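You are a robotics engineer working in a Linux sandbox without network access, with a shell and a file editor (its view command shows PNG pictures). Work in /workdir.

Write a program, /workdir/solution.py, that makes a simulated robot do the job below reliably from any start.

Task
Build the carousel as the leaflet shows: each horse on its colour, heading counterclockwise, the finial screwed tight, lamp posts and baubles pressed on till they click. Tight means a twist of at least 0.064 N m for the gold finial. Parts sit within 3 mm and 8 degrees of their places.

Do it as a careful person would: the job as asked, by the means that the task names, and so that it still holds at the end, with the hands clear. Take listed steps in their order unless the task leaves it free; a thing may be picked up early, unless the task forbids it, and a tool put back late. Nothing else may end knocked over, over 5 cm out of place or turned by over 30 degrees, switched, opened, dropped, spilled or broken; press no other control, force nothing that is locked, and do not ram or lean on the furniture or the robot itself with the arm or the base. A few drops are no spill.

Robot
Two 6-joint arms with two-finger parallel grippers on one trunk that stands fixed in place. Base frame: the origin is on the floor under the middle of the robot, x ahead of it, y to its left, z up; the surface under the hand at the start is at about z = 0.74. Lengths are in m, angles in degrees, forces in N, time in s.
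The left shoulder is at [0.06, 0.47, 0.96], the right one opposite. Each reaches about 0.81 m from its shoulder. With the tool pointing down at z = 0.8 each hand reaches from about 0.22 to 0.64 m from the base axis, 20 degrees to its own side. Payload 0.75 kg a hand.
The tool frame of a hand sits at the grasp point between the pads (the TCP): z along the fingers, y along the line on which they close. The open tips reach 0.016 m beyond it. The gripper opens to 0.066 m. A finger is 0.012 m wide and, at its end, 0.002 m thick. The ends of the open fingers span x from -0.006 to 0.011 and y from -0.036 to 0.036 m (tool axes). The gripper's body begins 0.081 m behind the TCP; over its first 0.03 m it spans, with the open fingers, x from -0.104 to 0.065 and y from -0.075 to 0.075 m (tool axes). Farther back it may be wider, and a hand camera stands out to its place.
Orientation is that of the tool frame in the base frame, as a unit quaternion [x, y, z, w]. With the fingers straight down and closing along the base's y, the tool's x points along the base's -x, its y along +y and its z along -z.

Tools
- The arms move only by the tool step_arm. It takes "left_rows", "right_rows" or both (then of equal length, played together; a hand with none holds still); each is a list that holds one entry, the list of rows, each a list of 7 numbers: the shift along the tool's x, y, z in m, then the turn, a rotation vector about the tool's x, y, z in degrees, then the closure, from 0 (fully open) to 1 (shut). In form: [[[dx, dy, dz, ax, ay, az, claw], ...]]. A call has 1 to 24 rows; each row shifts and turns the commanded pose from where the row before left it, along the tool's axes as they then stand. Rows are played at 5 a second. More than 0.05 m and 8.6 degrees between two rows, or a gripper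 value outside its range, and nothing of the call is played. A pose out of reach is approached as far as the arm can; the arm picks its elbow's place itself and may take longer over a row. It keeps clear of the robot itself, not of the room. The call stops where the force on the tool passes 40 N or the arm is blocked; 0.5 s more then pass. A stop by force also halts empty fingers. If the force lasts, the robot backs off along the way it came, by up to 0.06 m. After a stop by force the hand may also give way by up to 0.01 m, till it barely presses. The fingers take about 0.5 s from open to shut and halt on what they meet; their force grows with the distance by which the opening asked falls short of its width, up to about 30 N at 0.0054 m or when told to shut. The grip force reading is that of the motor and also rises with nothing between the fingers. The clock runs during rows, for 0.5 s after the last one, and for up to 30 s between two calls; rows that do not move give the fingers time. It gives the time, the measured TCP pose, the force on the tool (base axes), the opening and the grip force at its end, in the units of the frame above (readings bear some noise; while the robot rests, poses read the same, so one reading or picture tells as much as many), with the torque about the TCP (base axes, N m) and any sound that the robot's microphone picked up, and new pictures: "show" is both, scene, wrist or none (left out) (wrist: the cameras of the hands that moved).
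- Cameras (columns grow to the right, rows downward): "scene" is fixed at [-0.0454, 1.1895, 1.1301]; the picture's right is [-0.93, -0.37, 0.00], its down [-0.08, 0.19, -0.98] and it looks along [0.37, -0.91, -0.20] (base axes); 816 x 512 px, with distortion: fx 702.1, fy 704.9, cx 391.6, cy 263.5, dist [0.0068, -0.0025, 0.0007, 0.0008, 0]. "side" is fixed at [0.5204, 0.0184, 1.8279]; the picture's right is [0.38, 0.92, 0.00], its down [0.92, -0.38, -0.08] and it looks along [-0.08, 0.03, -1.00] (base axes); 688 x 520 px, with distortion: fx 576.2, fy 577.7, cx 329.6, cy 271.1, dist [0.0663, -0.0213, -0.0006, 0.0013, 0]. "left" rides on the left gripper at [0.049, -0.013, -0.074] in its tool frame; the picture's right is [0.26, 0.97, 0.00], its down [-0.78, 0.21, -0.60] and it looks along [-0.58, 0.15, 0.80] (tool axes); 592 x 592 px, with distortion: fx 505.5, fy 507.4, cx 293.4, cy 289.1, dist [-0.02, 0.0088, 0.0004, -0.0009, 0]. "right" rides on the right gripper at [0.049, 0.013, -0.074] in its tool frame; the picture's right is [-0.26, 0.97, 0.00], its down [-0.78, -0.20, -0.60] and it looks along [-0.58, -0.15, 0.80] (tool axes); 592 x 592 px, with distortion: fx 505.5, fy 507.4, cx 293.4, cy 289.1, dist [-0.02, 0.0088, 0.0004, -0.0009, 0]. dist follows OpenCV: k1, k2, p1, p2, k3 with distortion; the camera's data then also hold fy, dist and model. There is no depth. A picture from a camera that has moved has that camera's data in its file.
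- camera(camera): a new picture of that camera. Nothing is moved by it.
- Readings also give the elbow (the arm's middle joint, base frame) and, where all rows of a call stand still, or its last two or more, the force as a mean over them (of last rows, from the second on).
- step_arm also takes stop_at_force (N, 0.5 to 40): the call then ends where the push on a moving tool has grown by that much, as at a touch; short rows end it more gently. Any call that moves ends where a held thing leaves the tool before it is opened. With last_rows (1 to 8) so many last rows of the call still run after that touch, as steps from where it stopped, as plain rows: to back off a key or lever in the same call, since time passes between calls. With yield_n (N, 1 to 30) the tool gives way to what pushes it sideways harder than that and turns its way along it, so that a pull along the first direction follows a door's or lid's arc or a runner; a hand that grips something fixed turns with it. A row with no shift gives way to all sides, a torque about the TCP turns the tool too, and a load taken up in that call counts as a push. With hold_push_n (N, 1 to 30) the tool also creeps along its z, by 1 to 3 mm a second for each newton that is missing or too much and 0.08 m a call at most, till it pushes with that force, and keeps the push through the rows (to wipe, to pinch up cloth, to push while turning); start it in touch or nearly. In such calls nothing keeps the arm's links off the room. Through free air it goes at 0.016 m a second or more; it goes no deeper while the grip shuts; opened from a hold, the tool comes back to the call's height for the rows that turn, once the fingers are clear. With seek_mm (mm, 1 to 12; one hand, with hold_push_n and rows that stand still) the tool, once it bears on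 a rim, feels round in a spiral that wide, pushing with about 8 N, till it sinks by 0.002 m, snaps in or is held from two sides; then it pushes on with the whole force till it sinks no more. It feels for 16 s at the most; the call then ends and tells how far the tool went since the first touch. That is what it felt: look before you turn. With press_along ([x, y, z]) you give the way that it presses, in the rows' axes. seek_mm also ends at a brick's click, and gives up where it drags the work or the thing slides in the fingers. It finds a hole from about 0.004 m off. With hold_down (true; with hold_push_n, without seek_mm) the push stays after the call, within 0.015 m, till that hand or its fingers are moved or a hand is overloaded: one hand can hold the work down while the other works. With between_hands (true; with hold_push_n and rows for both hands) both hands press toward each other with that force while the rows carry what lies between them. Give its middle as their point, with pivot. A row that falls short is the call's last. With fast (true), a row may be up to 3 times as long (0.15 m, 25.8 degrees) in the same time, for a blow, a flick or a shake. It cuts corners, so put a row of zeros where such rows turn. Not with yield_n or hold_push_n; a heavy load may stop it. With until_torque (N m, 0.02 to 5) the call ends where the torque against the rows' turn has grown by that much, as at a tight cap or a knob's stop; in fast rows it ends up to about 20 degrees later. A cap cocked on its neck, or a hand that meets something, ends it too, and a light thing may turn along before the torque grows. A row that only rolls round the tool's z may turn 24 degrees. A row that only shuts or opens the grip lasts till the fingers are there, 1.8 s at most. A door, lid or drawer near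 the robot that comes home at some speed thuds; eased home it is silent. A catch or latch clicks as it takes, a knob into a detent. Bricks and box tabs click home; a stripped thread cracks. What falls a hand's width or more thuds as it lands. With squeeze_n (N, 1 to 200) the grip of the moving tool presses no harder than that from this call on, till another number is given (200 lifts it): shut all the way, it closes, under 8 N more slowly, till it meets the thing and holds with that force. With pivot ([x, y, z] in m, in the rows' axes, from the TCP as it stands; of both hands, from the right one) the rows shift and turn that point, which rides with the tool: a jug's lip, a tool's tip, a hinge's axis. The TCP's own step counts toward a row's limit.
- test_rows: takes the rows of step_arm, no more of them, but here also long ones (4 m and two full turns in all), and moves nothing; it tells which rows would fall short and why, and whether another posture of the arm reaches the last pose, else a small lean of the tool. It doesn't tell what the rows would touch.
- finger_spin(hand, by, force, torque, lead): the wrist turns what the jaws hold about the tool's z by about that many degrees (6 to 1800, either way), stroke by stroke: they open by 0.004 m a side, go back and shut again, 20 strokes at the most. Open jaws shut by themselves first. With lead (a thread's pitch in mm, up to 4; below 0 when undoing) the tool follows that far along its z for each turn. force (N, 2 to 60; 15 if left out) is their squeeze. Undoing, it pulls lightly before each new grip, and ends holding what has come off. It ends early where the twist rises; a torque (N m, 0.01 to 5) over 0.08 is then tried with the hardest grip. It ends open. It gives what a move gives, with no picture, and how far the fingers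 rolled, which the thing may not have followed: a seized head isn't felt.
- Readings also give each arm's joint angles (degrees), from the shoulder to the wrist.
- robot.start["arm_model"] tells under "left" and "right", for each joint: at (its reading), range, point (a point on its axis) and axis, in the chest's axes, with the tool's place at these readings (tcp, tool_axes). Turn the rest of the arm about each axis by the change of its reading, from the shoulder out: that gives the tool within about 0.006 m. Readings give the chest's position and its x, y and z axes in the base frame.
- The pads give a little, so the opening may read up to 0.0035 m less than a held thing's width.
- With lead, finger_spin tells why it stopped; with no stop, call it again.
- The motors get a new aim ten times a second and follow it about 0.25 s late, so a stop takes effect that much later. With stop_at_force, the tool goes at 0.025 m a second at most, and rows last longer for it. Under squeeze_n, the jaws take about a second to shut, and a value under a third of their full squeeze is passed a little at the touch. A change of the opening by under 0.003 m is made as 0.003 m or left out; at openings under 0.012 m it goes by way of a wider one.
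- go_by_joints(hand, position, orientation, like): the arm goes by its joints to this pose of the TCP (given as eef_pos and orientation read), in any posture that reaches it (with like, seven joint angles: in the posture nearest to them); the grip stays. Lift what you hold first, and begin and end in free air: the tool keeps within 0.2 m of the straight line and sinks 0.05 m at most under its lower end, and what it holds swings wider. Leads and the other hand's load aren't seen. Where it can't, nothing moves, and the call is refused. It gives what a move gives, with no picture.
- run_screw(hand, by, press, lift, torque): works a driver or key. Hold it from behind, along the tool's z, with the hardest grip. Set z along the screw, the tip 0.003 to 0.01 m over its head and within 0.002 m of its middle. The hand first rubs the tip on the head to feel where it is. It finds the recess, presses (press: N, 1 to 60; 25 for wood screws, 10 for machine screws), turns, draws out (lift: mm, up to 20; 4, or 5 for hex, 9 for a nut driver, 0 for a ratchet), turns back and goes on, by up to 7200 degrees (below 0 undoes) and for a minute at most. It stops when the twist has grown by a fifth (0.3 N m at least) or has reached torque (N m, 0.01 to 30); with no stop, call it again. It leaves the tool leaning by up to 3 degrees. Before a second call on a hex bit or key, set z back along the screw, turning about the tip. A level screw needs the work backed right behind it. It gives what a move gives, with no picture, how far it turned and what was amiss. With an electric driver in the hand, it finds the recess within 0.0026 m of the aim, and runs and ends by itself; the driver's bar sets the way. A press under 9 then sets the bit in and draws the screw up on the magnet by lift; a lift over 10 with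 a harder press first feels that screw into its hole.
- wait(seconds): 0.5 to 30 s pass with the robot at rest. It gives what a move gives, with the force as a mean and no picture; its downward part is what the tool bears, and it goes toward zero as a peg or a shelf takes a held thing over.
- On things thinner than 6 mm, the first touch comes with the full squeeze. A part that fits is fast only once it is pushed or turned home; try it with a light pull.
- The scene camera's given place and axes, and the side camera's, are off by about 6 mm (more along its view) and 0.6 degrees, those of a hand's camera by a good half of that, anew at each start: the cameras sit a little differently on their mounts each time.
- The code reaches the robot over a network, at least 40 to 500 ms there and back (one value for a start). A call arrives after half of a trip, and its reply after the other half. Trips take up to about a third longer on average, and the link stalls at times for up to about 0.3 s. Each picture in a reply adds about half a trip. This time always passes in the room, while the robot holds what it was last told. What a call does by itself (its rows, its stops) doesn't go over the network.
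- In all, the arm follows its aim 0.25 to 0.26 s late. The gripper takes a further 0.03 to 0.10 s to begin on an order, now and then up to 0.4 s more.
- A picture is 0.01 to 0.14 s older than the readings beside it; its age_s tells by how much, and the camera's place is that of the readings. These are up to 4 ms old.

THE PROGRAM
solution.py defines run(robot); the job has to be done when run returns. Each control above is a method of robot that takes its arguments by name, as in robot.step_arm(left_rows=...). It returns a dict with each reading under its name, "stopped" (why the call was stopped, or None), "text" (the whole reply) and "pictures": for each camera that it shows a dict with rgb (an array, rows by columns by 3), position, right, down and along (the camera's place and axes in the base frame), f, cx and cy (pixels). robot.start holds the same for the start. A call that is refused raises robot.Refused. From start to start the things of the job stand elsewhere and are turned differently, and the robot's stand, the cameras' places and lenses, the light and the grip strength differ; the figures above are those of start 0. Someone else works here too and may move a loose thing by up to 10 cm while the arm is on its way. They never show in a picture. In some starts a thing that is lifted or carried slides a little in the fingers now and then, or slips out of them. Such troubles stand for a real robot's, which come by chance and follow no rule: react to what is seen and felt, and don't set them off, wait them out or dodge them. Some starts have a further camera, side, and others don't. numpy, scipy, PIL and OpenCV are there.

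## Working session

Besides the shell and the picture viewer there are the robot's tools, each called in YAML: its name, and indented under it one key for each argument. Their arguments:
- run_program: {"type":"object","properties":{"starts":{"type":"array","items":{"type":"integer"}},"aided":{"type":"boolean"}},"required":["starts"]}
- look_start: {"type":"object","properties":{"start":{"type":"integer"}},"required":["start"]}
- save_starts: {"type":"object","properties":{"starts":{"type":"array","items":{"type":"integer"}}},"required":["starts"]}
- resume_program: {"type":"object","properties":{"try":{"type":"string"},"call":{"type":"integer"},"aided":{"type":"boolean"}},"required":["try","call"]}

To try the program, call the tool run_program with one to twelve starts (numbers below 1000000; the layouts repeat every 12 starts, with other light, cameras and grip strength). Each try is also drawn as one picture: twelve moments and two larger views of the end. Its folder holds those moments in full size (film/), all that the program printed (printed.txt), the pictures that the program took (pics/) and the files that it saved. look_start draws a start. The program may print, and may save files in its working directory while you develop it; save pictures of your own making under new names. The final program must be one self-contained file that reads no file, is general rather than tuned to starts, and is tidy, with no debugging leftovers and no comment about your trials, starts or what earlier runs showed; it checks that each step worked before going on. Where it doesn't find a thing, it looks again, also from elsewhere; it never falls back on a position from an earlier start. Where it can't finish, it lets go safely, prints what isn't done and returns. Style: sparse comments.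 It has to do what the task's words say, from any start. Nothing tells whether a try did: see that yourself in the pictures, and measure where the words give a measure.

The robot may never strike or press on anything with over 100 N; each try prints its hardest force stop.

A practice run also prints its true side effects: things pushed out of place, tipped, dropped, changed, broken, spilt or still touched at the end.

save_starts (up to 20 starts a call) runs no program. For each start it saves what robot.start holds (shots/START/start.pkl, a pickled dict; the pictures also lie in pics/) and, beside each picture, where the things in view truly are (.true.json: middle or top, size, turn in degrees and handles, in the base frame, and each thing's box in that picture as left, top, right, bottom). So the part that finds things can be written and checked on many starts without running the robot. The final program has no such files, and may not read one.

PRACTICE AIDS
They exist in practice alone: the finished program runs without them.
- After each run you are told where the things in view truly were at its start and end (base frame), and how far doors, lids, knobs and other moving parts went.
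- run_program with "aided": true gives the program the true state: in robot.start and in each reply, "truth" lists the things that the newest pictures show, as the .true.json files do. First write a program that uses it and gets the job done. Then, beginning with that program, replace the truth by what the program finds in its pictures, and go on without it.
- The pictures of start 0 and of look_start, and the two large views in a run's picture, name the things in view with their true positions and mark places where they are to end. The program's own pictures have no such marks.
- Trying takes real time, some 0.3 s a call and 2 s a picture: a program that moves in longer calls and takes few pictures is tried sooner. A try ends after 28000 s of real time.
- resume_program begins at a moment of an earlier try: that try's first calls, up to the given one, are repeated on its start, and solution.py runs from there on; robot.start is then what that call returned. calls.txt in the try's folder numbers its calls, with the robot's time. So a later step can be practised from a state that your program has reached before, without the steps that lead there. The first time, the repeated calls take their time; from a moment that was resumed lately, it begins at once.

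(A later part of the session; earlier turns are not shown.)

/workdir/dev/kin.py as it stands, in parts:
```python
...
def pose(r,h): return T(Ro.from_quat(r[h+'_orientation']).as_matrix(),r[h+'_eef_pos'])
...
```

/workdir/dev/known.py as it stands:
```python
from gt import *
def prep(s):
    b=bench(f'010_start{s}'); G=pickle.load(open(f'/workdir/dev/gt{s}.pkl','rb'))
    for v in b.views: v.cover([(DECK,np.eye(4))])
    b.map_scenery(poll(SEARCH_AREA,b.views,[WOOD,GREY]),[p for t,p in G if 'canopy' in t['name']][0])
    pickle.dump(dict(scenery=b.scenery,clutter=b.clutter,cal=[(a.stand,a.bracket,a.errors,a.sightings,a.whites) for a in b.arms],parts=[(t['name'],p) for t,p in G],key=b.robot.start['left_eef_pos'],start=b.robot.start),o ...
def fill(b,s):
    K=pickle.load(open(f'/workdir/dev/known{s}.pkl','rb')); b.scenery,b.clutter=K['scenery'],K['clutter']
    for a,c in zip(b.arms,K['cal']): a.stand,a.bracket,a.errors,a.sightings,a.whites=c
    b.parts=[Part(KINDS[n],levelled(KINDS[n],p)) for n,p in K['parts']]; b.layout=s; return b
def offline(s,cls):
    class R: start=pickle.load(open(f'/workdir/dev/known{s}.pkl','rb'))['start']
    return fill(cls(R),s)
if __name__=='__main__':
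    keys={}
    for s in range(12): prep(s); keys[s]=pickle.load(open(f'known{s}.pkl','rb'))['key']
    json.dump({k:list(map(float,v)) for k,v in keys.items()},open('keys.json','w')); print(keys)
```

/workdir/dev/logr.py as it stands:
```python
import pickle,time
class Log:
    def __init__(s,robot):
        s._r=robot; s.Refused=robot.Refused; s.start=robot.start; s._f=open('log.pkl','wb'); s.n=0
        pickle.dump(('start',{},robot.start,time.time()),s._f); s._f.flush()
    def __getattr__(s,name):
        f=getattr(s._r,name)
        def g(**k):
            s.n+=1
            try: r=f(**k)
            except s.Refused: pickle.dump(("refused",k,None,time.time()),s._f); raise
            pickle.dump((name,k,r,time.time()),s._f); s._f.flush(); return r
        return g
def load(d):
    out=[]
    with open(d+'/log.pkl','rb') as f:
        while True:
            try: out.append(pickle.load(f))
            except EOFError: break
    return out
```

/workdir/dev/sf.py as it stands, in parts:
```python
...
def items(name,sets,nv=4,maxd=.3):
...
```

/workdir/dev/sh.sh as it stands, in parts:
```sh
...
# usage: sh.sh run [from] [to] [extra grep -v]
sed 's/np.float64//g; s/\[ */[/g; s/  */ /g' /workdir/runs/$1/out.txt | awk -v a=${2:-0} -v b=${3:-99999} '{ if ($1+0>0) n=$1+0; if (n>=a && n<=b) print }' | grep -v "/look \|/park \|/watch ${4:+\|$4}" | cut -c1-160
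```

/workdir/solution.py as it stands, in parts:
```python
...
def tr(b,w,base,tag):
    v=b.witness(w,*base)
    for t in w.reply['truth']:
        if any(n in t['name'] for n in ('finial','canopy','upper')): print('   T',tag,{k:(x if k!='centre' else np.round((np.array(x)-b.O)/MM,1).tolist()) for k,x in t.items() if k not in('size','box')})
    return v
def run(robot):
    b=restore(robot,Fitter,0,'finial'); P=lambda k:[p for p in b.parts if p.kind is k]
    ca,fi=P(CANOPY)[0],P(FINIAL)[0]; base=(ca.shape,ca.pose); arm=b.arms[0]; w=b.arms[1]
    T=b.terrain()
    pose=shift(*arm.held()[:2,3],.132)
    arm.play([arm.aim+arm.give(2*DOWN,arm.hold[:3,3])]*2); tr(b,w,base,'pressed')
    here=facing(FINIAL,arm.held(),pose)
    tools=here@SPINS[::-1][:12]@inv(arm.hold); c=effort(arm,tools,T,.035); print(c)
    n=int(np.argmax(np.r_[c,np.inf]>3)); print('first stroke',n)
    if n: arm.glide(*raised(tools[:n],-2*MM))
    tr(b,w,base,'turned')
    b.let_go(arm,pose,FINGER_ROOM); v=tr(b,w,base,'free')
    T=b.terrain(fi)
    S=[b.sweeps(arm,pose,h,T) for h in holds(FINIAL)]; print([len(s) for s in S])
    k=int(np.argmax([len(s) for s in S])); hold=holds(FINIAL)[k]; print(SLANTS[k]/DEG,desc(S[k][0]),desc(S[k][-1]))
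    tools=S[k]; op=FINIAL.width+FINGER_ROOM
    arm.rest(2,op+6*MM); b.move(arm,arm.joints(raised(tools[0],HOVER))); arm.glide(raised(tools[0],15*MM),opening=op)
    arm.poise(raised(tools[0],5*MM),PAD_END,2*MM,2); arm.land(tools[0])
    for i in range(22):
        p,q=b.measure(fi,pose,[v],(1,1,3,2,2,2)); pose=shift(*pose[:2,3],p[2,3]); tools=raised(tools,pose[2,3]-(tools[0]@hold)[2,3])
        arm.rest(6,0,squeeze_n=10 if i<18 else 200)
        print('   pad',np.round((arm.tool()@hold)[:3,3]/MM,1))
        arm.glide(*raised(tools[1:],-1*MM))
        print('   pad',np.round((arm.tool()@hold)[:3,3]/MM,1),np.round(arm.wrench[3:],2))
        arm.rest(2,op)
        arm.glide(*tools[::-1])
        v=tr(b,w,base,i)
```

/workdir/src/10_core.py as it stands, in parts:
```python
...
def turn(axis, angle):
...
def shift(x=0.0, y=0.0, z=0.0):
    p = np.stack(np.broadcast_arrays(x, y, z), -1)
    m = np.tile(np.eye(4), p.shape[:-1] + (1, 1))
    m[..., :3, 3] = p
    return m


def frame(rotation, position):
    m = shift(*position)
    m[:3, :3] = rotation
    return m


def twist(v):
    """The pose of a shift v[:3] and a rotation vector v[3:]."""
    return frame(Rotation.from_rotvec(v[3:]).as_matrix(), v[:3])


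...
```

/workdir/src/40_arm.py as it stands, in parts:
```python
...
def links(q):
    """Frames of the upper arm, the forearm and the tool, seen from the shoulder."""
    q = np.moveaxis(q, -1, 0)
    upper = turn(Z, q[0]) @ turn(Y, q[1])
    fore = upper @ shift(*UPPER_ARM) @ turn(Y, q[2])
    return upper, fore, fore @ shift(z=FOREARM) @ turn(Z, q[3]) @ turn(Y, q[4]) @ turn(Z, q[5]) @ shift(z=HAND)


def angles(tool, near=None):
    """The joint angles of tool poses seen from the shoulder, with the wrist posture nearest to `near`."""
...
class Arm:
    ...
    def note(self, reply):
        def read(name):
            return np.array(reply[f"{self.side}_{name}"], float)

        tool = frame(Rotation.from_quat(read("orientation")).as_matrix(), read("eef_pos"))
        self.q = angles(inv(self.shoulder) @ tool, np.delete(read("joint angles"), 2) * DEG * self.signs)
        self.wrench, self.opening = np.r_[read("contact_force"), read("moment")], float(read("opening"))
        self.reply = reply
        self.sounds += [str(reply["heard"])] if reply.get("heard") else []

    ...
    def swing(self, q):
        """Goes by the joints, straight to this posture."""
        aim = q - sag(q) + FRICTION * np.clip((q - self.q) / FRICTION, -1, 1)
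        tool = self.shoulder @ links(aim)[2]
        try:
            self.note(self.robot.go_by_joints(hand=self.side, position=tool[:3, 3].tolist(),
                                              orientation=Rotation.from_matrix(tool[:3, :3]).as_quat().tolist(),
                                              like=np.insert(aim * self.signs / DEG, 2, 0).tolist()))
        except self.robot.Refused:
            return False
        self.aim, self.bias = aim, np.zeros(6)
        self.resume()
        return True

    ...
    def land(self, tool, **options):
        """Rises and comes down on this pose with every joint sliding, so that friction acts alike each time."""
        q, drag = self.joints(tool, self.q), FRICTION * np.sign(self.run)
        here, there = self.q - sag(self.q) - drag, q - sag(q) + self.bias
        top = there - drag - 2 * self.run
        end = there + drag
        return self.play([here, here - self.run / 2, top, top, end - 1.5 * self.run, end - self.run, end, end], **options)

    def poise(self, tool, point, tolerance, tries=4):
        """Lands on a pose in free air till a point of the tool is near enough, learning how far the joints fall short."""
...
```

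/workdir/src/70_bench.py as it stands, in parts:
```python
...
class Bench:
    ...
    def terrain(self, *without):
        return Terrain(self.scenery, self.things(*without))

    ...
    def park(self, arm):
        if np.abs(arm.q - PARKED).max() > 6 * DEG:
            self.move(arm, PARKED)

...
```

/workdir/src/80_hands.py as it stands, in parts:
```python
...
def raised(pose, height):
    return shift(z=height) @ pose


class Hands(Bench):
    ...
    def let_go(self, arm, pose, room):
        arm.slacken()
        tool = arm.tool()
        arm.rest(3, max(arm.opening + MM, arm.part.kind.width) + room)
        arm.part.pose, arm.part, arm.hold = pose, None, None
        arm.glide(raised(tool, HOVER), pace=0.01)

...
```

```bash
cd /workdir; sed 's/np.float64//g; s/\[ */[/g; s/  */ /g' runs/017_start0/out.txt | cut -c1-260
```

```text
131 t227 <module>/run l op22.2 g30 F[-12. 3. 4.] part [0.5 0.4 131.3] tilt [-0.1 0.3]
132 t228 witness/look r op39.3 g0 F[-11. -9. -1.] tool [26.9 -66.8 200.7]
 T pressed {'name': 'upper column', 'centre': [0.0, 0.0, 82.0], 'yaw': -1.0, 'tilt': 1, 'foot_top_z': [0.82, 0.924]}
 T pressed {'name': 'striped canopy', 'centre': [1.0, 1.0, 103.0], 'yaw': 90.0, 'tilt': 1, 'foot_top_z': [0.868, 0.917]}
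 T pressed {'name': 'gold finial', 'centre': [0.0, 1.0, 150.0], 'yaw': 69.0, 'tilt': 1, 'foot_top_z': [0.922, 0.957]}
[0.02 inf inf inf inf inf inf inf inf inf inf inf]
first stroke 1
133 t230 <module>/run l op22.2 g30 F[-13. 4. 2.] part [1.1 0.5 131.1] tilt [0.2 0.1]
134 t230 witness/look r op39.3 g0 F[-11. -8. -1.] tool [26.9 -66.8 200.7]
 T turned {'name': 'upper column', 'centre': [0.0, 1.0, 82.0], 'yaw': -6.0, 'tilt': 1, 'foot_top_z': [0.82, 0.924]}
 T turned {'name': 'striped canopy', 'centre': [1.0, 1.0, 103.0], 'yaw': 84.0, 'tilt': 1, 'foot_top_z': [0.869, 0.917]}
 T turned {'name': 'gold finial', 'centre': [1.0, 1.0, 150.0], 'yaw': 62.0, 'tilt': 1, 'foot_top_z': [0.922, 0.957]}
135 t231 let_go/slacken l op22.2 g30 F[9. -2. -1.] part [1.6 0.4 131.3] tilt [0.1 0.2]
136 t233 run/let_go l op35.1 g0 F[-6. 2. 0.] part [1.3 0.5 131.4] tilt [0.1 0.2]
137 t234 run/let_go l op35.1 g0 F[1. -0. -4.] tool [7.6 15. 174. ]
138 t235 witness/look r op39.3 g0 F[-11. -9. -2.] tool [26.9 -66.8 200.7]
 T free {'name': 'upper column', 'centre': [0.0, 0.0, 82.0], 'yaw': -6.0, 'tilt': 0, 'foot_top_z': [0.82, 0.924]}
 T free {'name': 'striped canopy', 'centre': [0.0, 0.0, 103.0], 'yaw': 85.0, 'tilt': 0, 'foot_top_z': [0.87, 0.916]}
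 T free {'name': 'gold finial', 'centre': [0.0, 0.0, 149.0], 'yaw': 62.0, 'tilt': 0, 'foot_top_z': [0.922, 0.957]}
[0, 8, 9, 10, 10, 10, 9, 9, 6, 5, 0, 0, 0, 16, 19, 20, 21, 10, 9, 9, 7, 0, 0, 0, 0]
-40.0 az 37 lean 39 roll 0 camunder az -112 lean 39 roll 0 camunder
139 t236 <module>/run l op41.1 g0 F[3. -2. -4.] tool [7.2 15.1 174.9]
140 t238 <module>/run l op41.1 g0 F[2. -0. -2.] tool [83.5 102. 364. ]
142 t240 <module>/run l op41.1 g0 F[-3. 3. -0.] tool [37.9 32.9 207.9]
145 t242 <module>/run l op41.1 g0 F[14. -7. 4.] tool [25.7 56.6 288.5]
147 t243 <module>/run l op41.1 g0 F[-13. 10. -5.] tool [13.3 28. 205.1]
149 t245 <module>/run l op41.1 g0 F[-12. 12. -4.] tool [6.5 14.3 188.3]
151 t247 <module>/run l op41.1 g0 F[10. -7. 5.] tool [-45.5 57.2 352.7]
153 t249 <module>/run l op41.1 g0 F[-12. 10. -6.] tool [-14.1 30.4 240.5]
155 t250 <module>/run l op41.1 g0 F[-12. 12. -5.] tool [-3.1 18.3 206.4]
157 t253 <module>/run l op41.1 g0 F[12. -5. 4.] tool [-47.9 32.6 417.2]
159 t255 <module>/run l op41.1 g0 F[-13. 10. -5.] tool [-39.9 -0.1 215.4]
162 t258 <module>/run l op41.1 g0 F[-5. 0. -4.] tool [22. 116.6 439.9]
164 t260 <module>/run l op41.1 g0 F[-6. 4. -1.] tool [6.2 24.2 221.2]
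```

```bash
cd /workdir/dev; cat > t28.py <<'EOF'
from x import *
L=load('/workdir/runs/017_start0')
for i,(n,k,r,_) in enumerate(L[8:],8):
    if 'like' in k: print(i+130,n[:3],np.round(np.delete(k['like'],2)),np.round(k['position'],2),r and np.round(np.delete(r['left_joint angles'],2)))
print(np.round(L[8][2]['right_joint angles']),L[8][2]['right_eef_pos'])
EOF
python3 t28.py; grep -i refus ../runs/017_start0/calls.txt | head -5; sed -i 's/except s.Refused: pickle.dump(("refused",k,None,time.time()),s._f); raise/except s.Refused as e: pickle.dump(("refused",k,None,time.time()),s._f); print("REFUSED",name,str(e)[:160]); raise/' logr.py
```

```text
140 go_ [11. 39. 30. 57. 81. 82.] [0.6  0.2  1.18] [11. 40. 31. 58. 81. 81.]
141 ref [ 52.  53.  27. -42.  94.  84.] [0.52 0.09 0.99] None
142 go_ [32. 46. 29.  8. 88. 83.] [0.56 0.13 1.01] [32. 47. 29.  8. 88. 83.]
143 ref [ 52.  53.  27. -42.  94.  84.] [0.52 0.09 0.99] None
144 ref [ 42.  50.  28. -17.  91.  84.] [0.54 0.11 0.98] None
145 go_ [ 24.  27.  51.  27.  74. 112.] [0.55 0.16 1.1 ] [ 24.  30.  51.  26.  74. 111.]
146 ref [ 52.  53.  27. -42.  94.  83.] [0.52 0.09 0.99] None
147 go_ [39. 41. 39. -8. 84. 97.] [0.54 0.12 1.01] [38. 42. 40. -7. 85. 97.]
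148 ref [ 52.  53.  27. -42.  94.  83.] [0.52 0.09 0.99] None
149 go_ [ 46.  47.  33. -25.  90.  90.] [0.53 0.11 0.99] [ 45.  48.  34. -24.  89.  90.]
150 ref [ 52.  53.  27. -42.  94.  83.] [0.52 0.09 0.99] None
151 go_ [26. 15. 59. 30. 79. 81.] [0.47 0.16 1.16] [26. 17. 59. 29. 79. 81.]
152 ref [ 52.  53.  27. -42.  94.  84.] [0.52 0.09 0.99] None
153 go_ [40. 35. 43. -6. 87. 83.] [0.51 0.13 1.04] [39. 35. 44. -6. 86. 83.]
154 ref [ 52.  53.  27. -42.  94.  84.] [0.52 0.09 0.99] None
155 go_ [ 46.  44.  35. -24.  91.  83.] [0.52 0.11 1.01] [ 46.  45.  36. -24.  91.  83.]
156 ref [ 52.  53.  27. -42.  94.  84.] [0.52 0.09 0.99] None
157 go_ [18. 26. 52. 78. 89. 72.] [0.47 0.13 1.22] [18. 28. 52. 77. 89. 72.]
158 ref [ 52.  53.  27. -42.  94.  84.] [0.52 0.09 0.99] None
159 go_ [36. 40. 39. 18. 92. 78.] [0.48 0.09 1.02] [35. 41. 40. 18. 92. 78.]
160 ref [ 52.  53.  27. -42.  94.  84.] [0.52 0.09 0.99] None
161 ref [ 44.  47.  33. -12.  93.  81.] [0.51 0.1  0.98] None
162 go_ [ 7. 38. 30. 84. 94. 46.] [0.54 0.21 1.25] [ 7. 40. 30. 83. 94. 47.]
163 ref [ 52.  53.  27. -42.  94.  84.] [0.52 0.09 0.99] None
164 go_ [30. 46. 28. 21. 94. 65.] [0.53 0.12 1.02] [30. 47. 28. 21. 95. 65.]
165 ref [ 52.  53.  27. -42.  94.  84.] [0.52 0.09 0.99] None
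166 ref [ 41.  50.  28. -10.  94.  75.] [0.53 0.11 0.98] None
[  41.   44.    0.   49.   25.   38. -151.] [0.5549, 0.0292, 1.0005]
```

```bash
cd /workdir; python3 - <<'EOF'
s=open('solution.py').read()
s=s.replace("    T=b.terrain(fi)\n","    T=b.terrain(fi); b.park(w)\n")
s=s.replace("    arm.poise(raised(tools[0],5*MM),PAD_END,2*MM,2); arm.land(tools[0])\n","    arm.poise(raised(tools[0],5*MM),PAD_END,2*MM,2); arm.land(tools[0]); v=tr(b,arm,base,'at')\n")
s=s.replace("v=tr(b,w,base,i)","v=tr(b,arm,base,i)")
s=s.replace("range(22)","range(18)").replace("i<18","i<15")
s=s.replace("    b.let_go(arm,pose,FINGER_ROOM)","    ca.pose=ca.pose@turn(Z,-5*DEG); base=(ca.shape,ca.pose)\n    b.let_go(arm,pose,FINGER_ROOM)")
open('solution.py','w').write(s)
EOF
```

```text
(no output)
```

resume_program:
  try: "016_start0"
  call: 129
  aided: true

```text
start 0: the program ran to its end; ended at 679 s after 142 calls; force stops 0; side effects: none; picture: runs/018_start0/film.png
truly, at the start (base frame, m): pink horse middle [0.371, -0.019, 0.784], turned 127.0 degrees; teal horse middle [0.383, 0.048, 0.784], turned -172.0 degrees; purple horse middle [0.53, -0.045, 0.789], turned -90.0 degrees; white horse middle [0.31, -0.138, 0.784], turned 173.0 degrees; lower column middle [0.474, -0.33, 0.765], turned -93.0 degrees; upper column middle [0.53, -0.195, 0.797], turned -90.0 degrees; striped canopy middle [0.39, 0.314, 0.772], turned -11.0 degrees; lamp post middle [0.653, -0.068, 0.753], turned -6.0 degrees; lamp post middle [0.578, -0.094, 0.759], turned -20.0 degrees; lamp post middle [0.605, 0.199, 0.759], turned -74.0 degrees; lamp post middle [0.578, -0.155, 0.759], turned 57.0 degrees; gold finial middle [0.404, 0.19, 0.752], turned 78.0 degrees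; purple bauble middle [0.572, 0.396, 0.76], turned 142.0 degrees; purple bauble middle [0.627, 0.343, 0.763], turned -90.0 degrees; purple bauble middle [0.629, 0.073, 0.76], turned -143.0 degrees; purple bauble middle [0.666, 0.113, 0.748], turned -91.0 degrees
truly, at the end (base frame, m): pink horse middle [0.371, -0.019, 0.784], turned 127.0 degrees; teal horse middle [0.383, 0.048, 0.784], turned -172.0 degrees; purple horse middle [0.53, -0.044, 0.789], turned -90.0 degrees; white horse middle [0.31, -0.138, 0.784], turned 173.0 degrees; lower column middle [0.526, 0.1, 0.805], turned -2.0 degrees; upper column middle [0.526, 0.099, 0.872], turned -3.0 degrees; striped canopy middle [0.526, 0.098, 0.893], turned 21.0 degrees; lamp post middle [0.654, -0.068, 0.753], turned -6.0 degrees; lamp post middle [0.578, -0.094, 0.759], turned -20.0 degrees; lamp post middle [0.605, 0.199, 0.759], turned -74.0 degrees; lamp post middle [0.578, -0.155, 0.759], turned 57.0 degrees; gold finial middle [0.526, 0.098, 0.934], turned 151.0 degrees; purple bauble middle [0.572, 0.396, 0.76], turned 142.0 degrees; purple bauble middle [0.627, 0.343, 0.763], turned -90.0 degrees; purple bauble middle [0.629, 0.073, 0.76], turned -143.0 degrees; purple bauble middle [0.666, 0.113, 0.748], turned -91.0 degrees
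```

```bash
cd /workdir; sed 's/np.float64//g; s/\[ */[/g; s/  */ /g' runs/018_start0/out.txt | awk '/^-40/{p=1} p' | grep -v "upper\|/look" | sed "s/'name': //; s/'centre': //; s/'foot_top_z': //; s/<module>.run l//; s/refine run.measure finial//; s/tilt \[.*change.*\] \[/[/" | grep -v "op3[3-9]" | cut -c1-130 | tr '\n' '|' | sed "s/ T \([0-9a-z]*\) {'gold finial',/ FIN/g; s/ T \([0-9a-z]*\) {'striped canopy',/ CAN\1/g; s/}|  *q/\nq/g; s/'//g"
```

```text
-40.0 az 37 lean 39 roll 0 camunder az -112 lean 39 roll 0 camunder|140 t240  op41.1 g0 F[2. -2. -4.] tool [6.2 15.5 174.3]|141 t241  op41.1 g0 F[2. -2. -3.] tool [-130.4 -118.9 317.4]|142 t244  op41.1 g0 F[-8. 11. -2.] tool [-3.3 -0.6 188.3]| CANat [0.0, 0.0, 103.0], yaw: 85.0, tilt: 0, [0.87, 0.916]}| FIN [0.0, 0.0, 149.0], yaw: 62.0, tilt: 0, [0.922, 0.957]
q0.70 [-1.6 -0.2 132.3] [(0.77)]|147 t253  op23.4 g8 F[-4. 6. -1.] tool [-4. -0.9 156.4]| pad [-1.5 1. 136.7]|148 t258  op23.4 g8 F[-8. 4. 2.] tool [0.5 -0.9 155.3]|149 t263  op23.4 g8 F[-4. 2. 1.] tool [0.4 2. 155. ]| pad [-0.6 -1.1 135.3] [0.01 0.11 0.07]| CAN0 [0.0, 0.0, 103.0], yaw: 85.0, tilt: 0, [0.87, 0.916]}| FIN [0.0, 0.0, 149.0], yaw: -87.0, tilt: 0, [0.922, 0.957]
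q0.69 [-1.6 -0.1 131.8] [(0.76)]|154 t277  op23.1 g8 F[2. -4. 2.] tool [-1.9 -1.3 151.7]| pad [0.6 0.6 131.9]|155 t283  op23.1 g9 F[-7. 3. 1.] tool [-0.3 -0.6 151.4]|156 t286  op23.1 g8 F[-15. 6. -0.] tool [0.7 1.9 151.2]| pad [-0.5 -1.3 131.5] [0.03 -0.01 0.13]| CAN1 [1.0, 0.0, 103.0], yaw: 84.0, tilt: 0, [0.87, 0.916]}| FIN [0.0, 0.0, 149.0], yaw: 122.0, tilt: 0, [0.921, 0.956]
q0.70 [-1.7 -0. 131.4] [(0.75)]|161 t301  op22.8 g9 F[-9. 12. -0.] tool [-1.4 -1.3 151.4]| pad [1. 0.6 131.6]|162 t307  op22.8 g8 F[-8. 5. 1.] tool [-0.3 1. 151.2]|163 t311  op22.8 g9 F[-15. 7. 0.] tool [1.2 0.8 151.1]| pad [-0.1 -2.3 131.4] [-0.12 0.04 0.1 ]| CAN2 [1.0, 0.0, 103.0], yaw: 85.0, tilt: 0, [0.87, 0.916]}| FIN [0.0, 0.0, 148.0], yaw: -28.0, tilt: 0, [0.921, 0.956]
q0.69 [-1.5 0. 130.8] [(0.76)]|168 t325  op23.4 g8 F[9. -12. 5.] tool [1.9 -2.4 150.3]| pad [4.5 -0.5 130.6]|169 t330  op23.4 g8 F[-9. 4. 2.] tool [0.7 -0.2 150.1]|170 t334  op23.4 g8 F[-11. 4. 0.] tool [0.9 1. 150.2]| pad [-0.3 -2.1 130.5] [-0.06 0.1 0.07]| CAN3 [1.0, 0.0, 103.0], yaw: 84.0, tilt: 0, [0.87, 0.916]}| FIN [0.0, 0.0, 148.0], yaw: -177.0, tilt: 0, [0.92, 0.955]
q0.71 [-1.6 -0.1 130.5] [(0.76)]|175 t349  op23.1 g8 F[0. 1. 1.] tool [0.4 -3. 148.8]| pad [2.9 -1.1 129.1]|176 t355  op23.1 g8 F[-7. 4. 1.] tool [0.3 0.2 148.3]|177 t359  op23.1 g8 F[-14. 7. 0.] tool [2.2 1. 148.3]| pad [1. -2.1 128.5] [0.04 0.02 0.07]| CAN4 [1.0, 0.0, 103.0], yaw: 84.0, tilt: 0, [0.87, 0.916]}| FIN [0.0, 0.0, 147.0], yaw: 32.0, tilt: 0, [0.92, 0.955]
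q0.71 [-1.5 -0.2 130.1] [(0.75)]|182 t373  op22.8 g8 F[-3. 4. 1.] tool [0.8 -2.4 148.4]| pad [3.3 -0.5 128.7]|183 t378  op22.8 g8 F[-8. 4. 1.] tool [1.7 -0.4 148. ]|184 t382  op22.8 g8 F[-15. 6. -1.] tool [1.6 0.3 148. ]| pad [0.3 -2.8 128.3] [0. 0.03 0.06]| CAN5 [0.0, 1.0, 103.0], yaw: 84.0, tilt: 0, [0.87, 0.916]}| FIN [0.0, 0.0, 147.0], yaw: -118.0, tilt: 0, [0.919, 0.954]
q0.70 [-1.3 -0.4 129.6] [(0.77)]|189 t397  op23.4 g8 F[-2. 4. 1.] tool [1.9 -2.3 146. ]| pad [4.4 -0.3 126.3]|190 t402  op23.4 g8 F[-9. 5. -0.] tool [1.8 -0.6 145.8]|191 t406  op23.4 g8 F[-16. 7. -0.] tool [2.7 0.6 145.9]| pad [1.4 -2.4 126.1] [-0.03 0.04 0.1 ]| CAN6 [0.0, 1.0, 103.0], yaw: 85.0, tilt: 0, [0.87, 0.916]}| FIN [0.0, 0.0, 147.0], yaw: 94.0, tilt: 0, [0.919, 0.954]
q0.67 [-1.2 -0.2 129.1] [(0.76)]|196 t421  op23.1 g9 F[2. -2. 2.] tool [1.4 -1.7 147.2]| pad [3.8 0.3 127.4]|197 t426  op22.8 g8 F[-8. 4. 0.] tool [2.2 0.7 146.3]|198 t430  op22.8 g8 F[-16. 8. -0.] tool [3. 0.3 146. ]| pad [1.7 -2.8 126.3] [-0.12 0.01 0.14]| CAN7 [0.0, 1.0, 103.0], yaw: 85.0, tilt: 0, [0.87, 0.916]}| FIN [0.0, 0.0, 146.0], yaw: -58.0, tilt: 0, [0.919, 0.954]
q0.71 [-1.4 -0.5 129. ] [(0.77)]|203 t444  op21.9 g8 F[-3. 4. 0.] tool [2.4 -1.8 145.5]| pad [4.8 0.2 125.7]|204 t450  op21.9 g8 F[-8. 4. 2.] tool [1.8 -0.5 145.2]|205 t454  op21.9 g9 F[-14. 6. 0.] tool [2.4 -0.7 145. ]| pad [1.1 -3.9 125.3] [-0.05 0.2 0.13]| CAN8 [0.0, 1.0, 103.0], yaw: 85.0, tilt: 0, [0.87, 0.916]}| FIN [0.0, 0.0, 146.0], yaw: 155.0, tilt: 0, [0.918, 0.953]
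q0.70 [-1.2 -0.5 128.4] [(0.78)]|210 t468  op23.1 g9 F[-3. 4. 1.] tool [2.3 -1.9 144.9]| pad [4.7 0. 125.1]|211 t474  op23.1 g9 F[-9. 5. 2.] tool [3.7 0.1 144.9]|212 t478  op23.1 g9 F[-15. 7. -0.] tool [4.6 -0.5 144.7]| pad [3.3 -3.6 125. ] [-0.07 0.11 0.09]| CAN9 [0.0, 0.0, 103.0], yaw: 85.0, tilt: 0, [0.87, 0.916]}| FIN [0.0, 0.0, 145.0], yaw: 8.0, tilt: 0, [0.918, 0.953]
q0.69 [-1.2 -0.3 128.1] [(0.76)]|217 t492  op22.8 g8 F[-5. 6. 2.] tool [4.3 -0.7 143.9]| pad [6.8 1.4 124.2]|218 t498  op22.2 g8 F[-8. 4. -0.] tool [3.1 -0.3 143.9]|219 t502  op22.2 g9 F[-16. 6. 1.] tool [3.5 -0.7 144.3]| pad [2.2 -3.9 124.6] [0.02 0.05 0.14]| CAN10 [0.0, 0.0, 103.0], yaw: 79.0, tilt: 0, [0.87, 0.916]}| FIN [1.0, 0.0, 145.0], yaw: -148.0, tilt: 0, [0.917, 0.952]
q0.70 [0.2 -1.4 126.6] [(0.21)]|224 t516  op27.6 g9 F[-11. 14. -0.] tool [3. -0.3 141.8]| pad [5.4 1.7 122. ]|225 t522  op27.6 g8 F[-8. 5. 1.] tool [3.1 -0.2 141. ]|226 t525  op27.6 g9 F[-16. 6. -0.] tool [5.6 0.9 141.2]| pad [4.3 -2.2 121.5] [-0.05 0.08 0.1 ]| CAN11 [1.0, 0.0, 103.0], yaw: -69.0, tilt: 0, [0.87, 0.916]}| FIN [0.0, 0.0, 145.0], yaw: -148.0, tilt: 0, [0.917, 0.952]
q0.66 [-1. 0.5 126.9] [(0.13)]|231 t540  op28.5 g8 F[6. -7. 4.] tool [3.4 -3.1 140.3]| pad [5.9 -1.2 120.5]|232 t545  op27.6 g8 F[-7. 3. 1.] tool [5.4 0. 140.9]|233 t549  op27.3 g8 F[-15. 6. -0.] tool [5.5 1.1 141.4]| pad [4.3 -2.1 121.7] [-0.08 0.02 0.08]| CAN12 [1.0, 0.0, 103.0], yaw: 148.0, tilt: 0, [0.87, 0.916]}| FIN [0.0, 0.0, 145.0], yaw: -147.0, tilt: 0, [0.917, 0.952]
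q0.65 [-0.3 -0.1 126.7] [(0.16)]|238 t564  op25.8 g8 F[10. -12. 5.] tool [6.9 -2. 139.9]| pad [9.5 -0. 120.2]|239 t569  op19.8 g9 F[-7. 5. 2.] tool [5.8 -0.4 142.5]|240 t573  op19.8 g8 F[-14. 6. 0.] tool [5.6 -0.7 142.8]| pad [4.4 -3.9 123.1] [-0.04 0.07 0.12]| CAN13 [1.0, -1.0, 103.0], yaw: 130.0, tilt: 1, [0.868, 0.917]}| FIN [1.0, -2.0, 145.0], yaw: 82.0, tilt: 1, [0.917, 0.952]
q0.66 [-1.5 -0.5 127.2] [(0.71)]|245 t587  op27.3 g9 F[0. 0. 2.] tool [5.8 -2.2 139.7]| pad [8.2 -0.2 119.9]|246 t593  op27.6 g9 F[-8. 4. 2.] tool [5.2 -1.4 139.2]|247 t597  op27.6 g9 F[-15. 7. 1.] tool [5.3 0. 139.5]| pad [4. -3.1 119.8] [-0.04 0.13 0.09]| CAN14 [1.0, 0.0, 103.0], yaw: -20.0, tilt: 0, [0.87, 0.916]}| FIN [0.0, 0.0, 145.0], yaw: 82.0, tilt: 0, [0.917, 0.952]
q0.64 [-1.6 0.2 127.1] [(0.18)]|252 t611  op18.9 g30 F[-10. 14. 0.] tool [5.5 -0.6 142.1]| pad [8. 1.4 122.4]|253 t616  op18.6 g30 F[-8. 4. 2.] tool [5.2 -2.6 141.2]|254 t620  op18.6 g30 F[-17. 6. 0.] tool [3. -4.3 141.7]| pad [1.6 -7.6 122. ] [-0.07 0.24 0.13]| CAN15 [1.0, 0.0, 103.0], yaw: -109.0, tilt: 0, [0.87, 0.916]}| FIN [1.0, -1.0, 144.0], yaw: -67.0, tilt: 0, [0.917, 0.952]
q0.67 [-1.1 -0.4 126.6] [(0.16)]|259 t634  op27.0 g30 F[-10. 14. 0.] tool [5.7 -0.7 138.9]| pad [8.1 1.2 119.1]|260 t640  op18.9 g29 F[-8. 4. 2.] tool [4.2 -4. 140.9]|261 t644  op18.9 g29 F[-17. 6. 2.] tool [2.7 -3.9 140.8]| pad [1.4 -7.1 121.1] [-0.03 0.33 0.11]| CAN16 [1.0, 0.0, 103.0], yaw: 169.0, tilt: 0, [0.87, 0.916]}| FIN [1.0, 0.0, 144.0], yaw: 151.0, tilt: 0, [0.916, 0.951]
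q0.62 [1.5 -0.4 125.2] [(0.22)]|266 t658  op27.0 g30 F[-10. 12. 0.] tool [5.9 -0.3 137.3]| pad [8.3 1.7 117.5]|267 t663  op27.0 g30 F[-8. 3. 2.] tool [4.4 -4.1 137.5]|268 t667  op27.0 g30 F[-17. 7. 2.] tool [3.9 -3.9 137.2]| pad [2.4 -7.2 117.6] [0.03 0.21 0.13]| CAN17 [1.0, -2.0, 103.0], yaw: 21.0, tilt: 1, [0.869, 0.917]}| FIN [1.0, -2.0, 144.0], yaw: 151.0, tilt: 1, [0.916, 0.952]}|
```

```bash
cd /workdir/dev; cat > t28.py <<'EOF'
from x import *
L=load('/workdir/runs/018_start0')
b=offline(0,Hands); a=b.arms[0]; aim=None
for i,(n,k,r,_) in enumerate(L[1:],131):
    if n=='go_by_joints' and k['hand']=='left': aim=frame(Rotation.from_quat(k['orientation']).as_matrix(),k['position']); qa=np.delete(k['like'],2)*DEG*a.signs
    elif 'left_rows' in k and aim is not None:
        for row in k['left_rows'][0]: aim=aim@twist(np.r_[row[:3],np.array(row[3:6])*DEG])
        a.note(r); qa=angles(inv(a.shoulder)@aim,qa); m=a.shoulder@links(a.q)[2]
        if i in range(145,161) or i in range(200,210) or i in range(256,266): print(i,len(k['left_rows'][0]),'t%.1f'%r['time_s'],np.round(aim[:3,3]*1e3,1),np.round(gap(aim,m)/np.repeat([MM,DEG],3),1),np.round((a.q-qa)/DEG,2),np.round(qa/DEG))
print(L[149-130][2]['text'][:1500])
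EOF
python3 t28.py
```

```text
145 8 t249.4 [520.2  89.8 972.5] [ -0.2   1.5 -26.4   1.6   2.    0.3] [ 0.22  2.25  0.42 -0.57 -0.07 -0.16] [-52.  50.  37.  41.  88. -88.]
146 1 t250.2 [520.2  89.8 972.5] [ -0.2   1.5 -26.6   1.6   2.    0.3] [ 0.22  2.25  0.45 -0.57 -0.1  -0.18] [-52.  50.  37.  41.  88. -88.]
147 6 t253.1 [520.2  89.8 972.5] [ -1.1   3.  -21.7   1.7   1.9   0.5] [ 0.2   1.76  0.53 -0.42  0.38 -0.14] [-52.  50.  37.  41.  88. -88.]
148 24 t258.5 [526.8  96.7 956.6] [-3.8 -1.8 -8.3  0.7  0.8 -0.2] [-0.45  0.55  0.25  0.68  0.17 -0.75] [-35.  26.  84. -21.  31.  34.]
149 16 t262.6 [528.1 100.1 953. ] [-4.4 -1.5 -9.8  0.7  1.2  0.1] [-0.37  0.15  1.47  0.12 -0.49 -0.19] [-26.  49.  41. -39.  85.  90.]
150 2 t263.8 [528.1 100.1 953. ] [ -4.   -0.9 -10.3   0.9   1.    0. ] [-0.37  0.18  1.39  0.39 -0.46 -0.18] [-26.  49.  41. -39.  85.  90.]
151 24 t269.3 [521.5  89.  959.1] [ -2.2   5.1 -14.4   0.8   1.4   0.2] [ 0.34  0.57  1.2  -0.61 -0.25  0.31] [-43.  26.  84.  21.  30. -29.]
152 17 t273.4 [520.1  88.6 959.3] [  0.8   4.5 -12.9   1.2   1.2  -0.1] [ 0.39  0.35  1.65 -0.22 -0.57  0.15] [-52.  52.  36.  41.  89. -88.]
153 1 t274.3 [520.1  88.6 959.3] [  0.9   4.4 -12.8   1.1   1.1  -0.1] [ 0.4   0.26  1.79 -0.25 -0.72  0.09] [-52.  52.  36.  41.  89. -88.]
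154 6 t277.1 [520.1  88.6 959.3] [  1.1   3.8 -13.3   1.    1.2   0.4] [ 0.39  0.99  0.47 -0.29  0.05  0.04] [-52.  52.  36.  41.  89. -88.]
155 24 t282.7 [526.8  96.7 956.1] [ -4.6  -1.5 -11.7   0.9   0.9  -0.1] [-0.52  0.67  0.66  0.75 -0.23 -0.81] [-35.  26.  84. -21.  31.  34.]
156 16 t286.5 [528.1 100.1 952.5] [ -4.2  -1.7 -13.2   0.9   1.5  -0. ] [-0.37  0.78  0.91  0.11 -0.16 -0.29] [-26.  49.  41. -39.  85.  91.]
157 2 t287.8 [528.1 100.1 952.5] [ -3.1  -1.2 -13.5   0.8   1.5  -0.3] [-0.27  1.18  0.22  0.11  0.22 -0.15] [-26.  49.  41. -39.  85.  91.]
158 24 t293.5 [521.5  89.  958.5] [ -0.8   6.9 -14.6   1.2   1.3   0.2] [ 0.53  0.62  1.13 -0.52 -0.1   0.7 ] [-43.  26.  84.  21.  30. -29.]
159 17 t297.5 [520.1  88.6 958.8] [  1.3   4.7 -13.2   1.3   1.3  -0.1] [ 0.46  0.62  1.16 -0.29 -0.31  0.4 ] [-52.  52.  36.  41.  89. -89.]
160 1 t298.4 [520.1  88.6 958.8] [  1.1   4.5 -13.    1.2   1.1   0. ] [ 0.41  0.5   1.39 -0.19 -0.45  0.1 ] [-52.  52.  36.  41.  89. -89.]
200 24 t436.7 [521.5  88.9 955.9] [  1.4   5.  -16.8   1.1   1.3   0.1] [ 0.57  1.28  0.51 -0.67 -0.25  0.84] [-43.  26.  84.  22.  30. -29.]
201 17 t440.8 [520.2  88.5 956.2] [  4.5   4.4 -16.4   1.3   1.3  -0.1] [ 0.69  1.57 -0.05 -0.28 -0.3   0.84] [-52.  52.  36.  41.  88. -89.]
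202 1 t441.6 [520.2  88.5 956.2] [  4.5   4.4 -15.9   1.3   1.2  -0.2] [ 0.66  1.52  0.   -0.18 -0.32  0.8 ] [-52.  52.  36.  41.  88. -89.]
203 6 t444.4 [520.2  88.5 956.2] [  5.3   3.4 -16.4   1.1   1.2   0.4] [ 0.69  2.49 -1.82 -0.31  0.55  0.86] [-52.  52.  36.  41.  88. -89.]
204 24 t449.9 [526.9  96.6 953.3] [ -2.6  -1.3 -15.2   0.8   1.2  -0.2] [-0.25  1.3   0.27 -0.06 -0.13  0.03] [-35.  26.  84. -21.  30.  34.]
205 16 t453.8 [528.2 100.1 949.7] [ -2.6  -4.3 -16.6   0.7   1.8   0.1] [-0.47  1.91 -0.5  -0.07  0.06 -0.73] [-26.  50.  41. -39.  85.  91.]
206 2 t455.0 [528.2 100.1 949.7] [  2.4  -1.3 -17.4   0.8   1.2  -0.1] [-0.06  2.72 -2.01  0.22  0.54 -0.42] [-26.  50.  41. -39.  85.  91.]
207 24 t460.6 [521.5  88.9 955.7] [  2.8   4.8 -17.6   1.2   1.7   0.3] [ 0.66  1.69 -0.2  -1.2   0.4   1.28] [-43.  26.  84.  22.  30. -29.]
208 17 t464.7 [520.2  88.5 956. ] [  4.9   4.6 -17.    1.3   1.3   0.2] [ 0.72  1.97 -0.68 -0.24  0.08  0.71] [-52.  52.  36.  41.  88. -89.]
209 1 t465.5 [520.2  88.5 956. ] [  4.8   4.6 -16.5   1.3   1.3   0.3] [ 0.72  2.   -0.84 -0.26  0.22  0.69] [-52.  52.  36.  41.  88. -89.]
256 24 t627.0 [521.5  88.9 953.8] [  5.2   5.6 -22.4   1.    1.6   0.6] [ 0.91  2.22 -0.05 -0.82 -0.44  0.67] [-43.  26.  84.  22.  30. -29.]
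257 17 t631.0 [520.2  88.4 954.1] [  8.    5.1 -21.5   1.3   1.4   0.1] [ 1.02  2.67 -1.22 -0.37 -0.24  0.98] [-52.  52.  37.  41.  88. -89.]
258 1 t631.9 [520.2  88.4 954.1] [  8.3   4.8 -21.3   1.3   1.4   0.3] [ 1.02  2.94 -1.78 -0.35  0.03  1.03] [-52.  52.  37.  41.  88. -89.]
259 6 t634.2 [520.2  88.4 954.1] [  8.6   4.5 -20.9   1.2   1.3   0.6] [ 1.02  3.35 -2.65 -0.35  0.5   0.99] [-52.  52.  37.  41.  88. -89.]
260 24 t639.7 [526.9  96.6 950.9] [ -0.3  -4.8 -17.1   0.4   1.3   0. ] [-0.36  2.11 -0.57 -0.39 -0.29 -0.21] [-35.  26.  84. -21.  30.  34.]
261 16 t643.5 [528.2 100.1 947.3] [ -2.3  -7.5 -18.4   0.4   1.9  -0.2] [-0.64  2.78 -1.66 -0.42  0.31 -0.87] [-26.  50.  42. -39.  84.  91.]
262 2 t644.8 [528.2 100.1 947.3] [  4.4  -0.5 -20.4   0.8   1.3   0.4] [ 0.09  3.09 -2.13  0.23  0.27 -0.64] [-26.  50.  42. -39.  84.  91.]
263 24 t650.4 [521.5  88.8 953.4] [  5.8   6.2 -22.7   1.1   1.6   0.5] [ 0.98  2.29 -0.12 -0.82 -0.4   0.87] [-43.  26.  84.  22.  30. -29.]
264 17 t654.5 [520.3  88.4 953.7] [  8.8   5.1 -22.6   1.3   1.4   0.5] [ 1.08  3.29 -2.21 -0.34  0.23  0.96] [-52.  52.  37.  41.  88. -89.]
265 1 t655.3 [520.3  88.4 953.7] [  8.8   5.  -22.1   1.3   1.4   0.6] [ 1.06  3.41 -2.53 -0.32  0.43  0.94] [-52.  52.  37.  41.  88. -89.]
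time_s: 262.6
left_eef_pos: [0.5237, 0.0986, 0.9432]
left_orientation: [0.791, 0.512, -0.268, 0.2]
left_contact_force: [-3.6, 1.6, 1.2]
left_moment: [0.01, 0.11, 0.07]
left_opening: 0.0234
left_grip_force: 8.1
left_joint angles: [26.5, 49.7, 0.0, 42.2, 39.0, 84.6, -90.3]
left_elbow: [0.2991, 0.3511, 1.1079]
right_eef_pos: [0.336, -0.4695, 1.0515]
right_orientation: [-0.002, 1.0, -0.002, 0.023]
right_contact_force: [6.5, 0.4, 2.9]
right_moment: [0.09, -0.09, 0.09]
right_opening: 0.0393
right_grip_force: 0.1
right_joint angles: [0.2, -17.4, 0.0, 109.9, -0.2, 84.9, 0.0]
right_elbow: [0.0271, -0.4701, 1.2639]
left joints allow a turn about the tool's z of: [80.0, -260.0]
chest position: [-0.0, 0.0001, 0.96]
chest axes: [[1.0, 0.0, 0.0], [0.0, 1.0, 0.0], [0.0, 0.0, 1.0]]
```

```bash
cd /workdir/dev; cat > t28.py <<'EOF'
from x import *
L=load('/workdir/runs/018_start0')
b=offline(0,Hands); a=b.arms[0]
def T(row): return shift(*row[:3]),twist(np.r_[0,0,0,np.array(row[3:6])*DEG]),twist(np.r_[0,0,0,np.array(row[3:6])*DEG/2])
H=dict(a=lambda r:T(r)[0]@T(r)[1],b=lambda r:T(r)[1]@T(r)[0],c=lambda r:T(r)[2]@T(r)[0]@T(r)[2],
  r4=lambda r:twist(np.r_[np.round(r[:3],4),np.round(r[3:6],2)*DEG]),r3=lambda r:twist(np.r_[np.round(r[:3],3),np.round(r[3:6],1)*DEG]),
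  eul=lambda r:frame(Rotation.from_euler('xyz',r[3:6],degrees=True).as_matrix(),r[:3]))
for h,f in H.items():
  aim=None; out=[]
  for i,(n,k,r,_) in enumerate(L[1:],131):
    if n=='go_by_joints' and k['hand']=='left': aim=frame(Rotation.from_quat(k['orientation']).as_matrix(),k['position'])
    elif 'left_rows' in k and aim is not None:
        for row in k['left_rows'][0]: aim=aim@f(row)
        a.note(r); m=a.shoulder@links(a.q)[2]
        if i>=153 and (i-153)%28==0: out.append(np.round(gap(aim,m)/np.repeat([MM,DEG],3),1))
  print(h,*out,sep='\n  ')
for i in (158,159): print(np.round(np.array(L[i-130][1]['left_rows'][0])[:,:6]*[1e3,1e3,1e3,1,1,1],2)[:6])
EOF
python3 t28.py
```

```text
a
  [  0.9   4.4 -12.8   1.1   1.1  -0.1]
  [  3.6   3.4 -14.9   1.3   1.2   0.2]
  [  4.8   4.6 -16.5   1.3   1.3   0.3]
  [  7.4   4.3 -18.9   1.3   1.4   0.4]
  [  8.8   5.  -22.1   1.3   1.4   0.6]
b
  [  0.4   3.5 -12.6   1.1   1.1  -0.1]
  [ -0.3   4.3 -15.    1.3   1.2   0.2]
  [ -2.    7.1 -16.7   1.3   1.3   0.3]
  [ -2.    8.2 -19.2   1.3   1.4   0.4]
  [ -3.1  10.1 -22.6   1.3   1.4   0.6]
c
  [  0.6   3.9 -12.7   1.1   1.1  -0.1]
  [  1.7   3.8 -14.9   1.3   1.2   0.2]
  [  1.4   5.9 -16.6   1.3   1.3   0.3]
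  [  2.7   6.3 -19.    1.3   1.4   0.4]
  [  2.9   7.6 -22.3   1.3   1.4   0.6]
r4
  [  0.3   4.5 -12.    1.1   1.1  -0.1]
  [  0.6   3.9 -12.1   1.3   1.1   0.2]
  [ -0.    4.8 -11.4   1.2   1.1   0.2]
  [  0.8   4.6 -11.3   1.3   1.2   0.1]
  [  0.4   5.2 -11.6   1.3   1.1   0.3]
r3
  [  0.8   7.4 -12.    1.4   1.1   0.2]
  [ 5.  11.7 -4.6  1.9  2.1  3. ]
  [ 4.2 22.5 -3.   1.9  3.9  4.6]
  [-1.8 32.1 -7.4  2.2  5.2  6.1]
  [ -9.8  45.1 -14.6   2.1   6.    7.6]
eul
  [  1.1   4.3 -12.5  -1.1  -1.6  -0.1]
  [  5.2   2.7 -13.9  -9.5 -12.6   0.2]
  [  8.1   3.1 -15.  -18.1 -23.6   0.2]
  [ 13.1   1.5 -17.6 -26.7 -34.6   0.2]
  [ 15.9   1.5 -21.  -35.3 -45.8   0.4]
[[-10.99  -0.93  -8.86  -0.84  -0.07   0.17]
 [ -2.49  -0.68   1.29  -2.23  -0.21  -2.72]
 [ -0.01  -0.07  -0.06  -2.38   0.02  -2.87]
 [  0.07  -0.08  -0.06  -2.39   0.05  -2.86]
 [  0.04  -0.09  -0.07  -2.39   0.05  -2.86]
 [  0.25  -0.06  -0.07  -2.4    0.12  -2.83]]
[[-0.03 -0.45 -0.06 -2.34  0.07 -2.86]
 [-0.03 -0.37 -0.05 -2.36  0.07 -2.86]
 [-0.02 -0.3  -0.05 -2.37  0.06 -2.87]
 [-0.04 -0.24 -0.04 -2.39  0.06 -2.87]
 [-0.04 -0.18 -0.05 -2.4   0.05 -2.88]
 [-0.06 -0.13 -0.04 -2.4   0.04 -2.88]]
```

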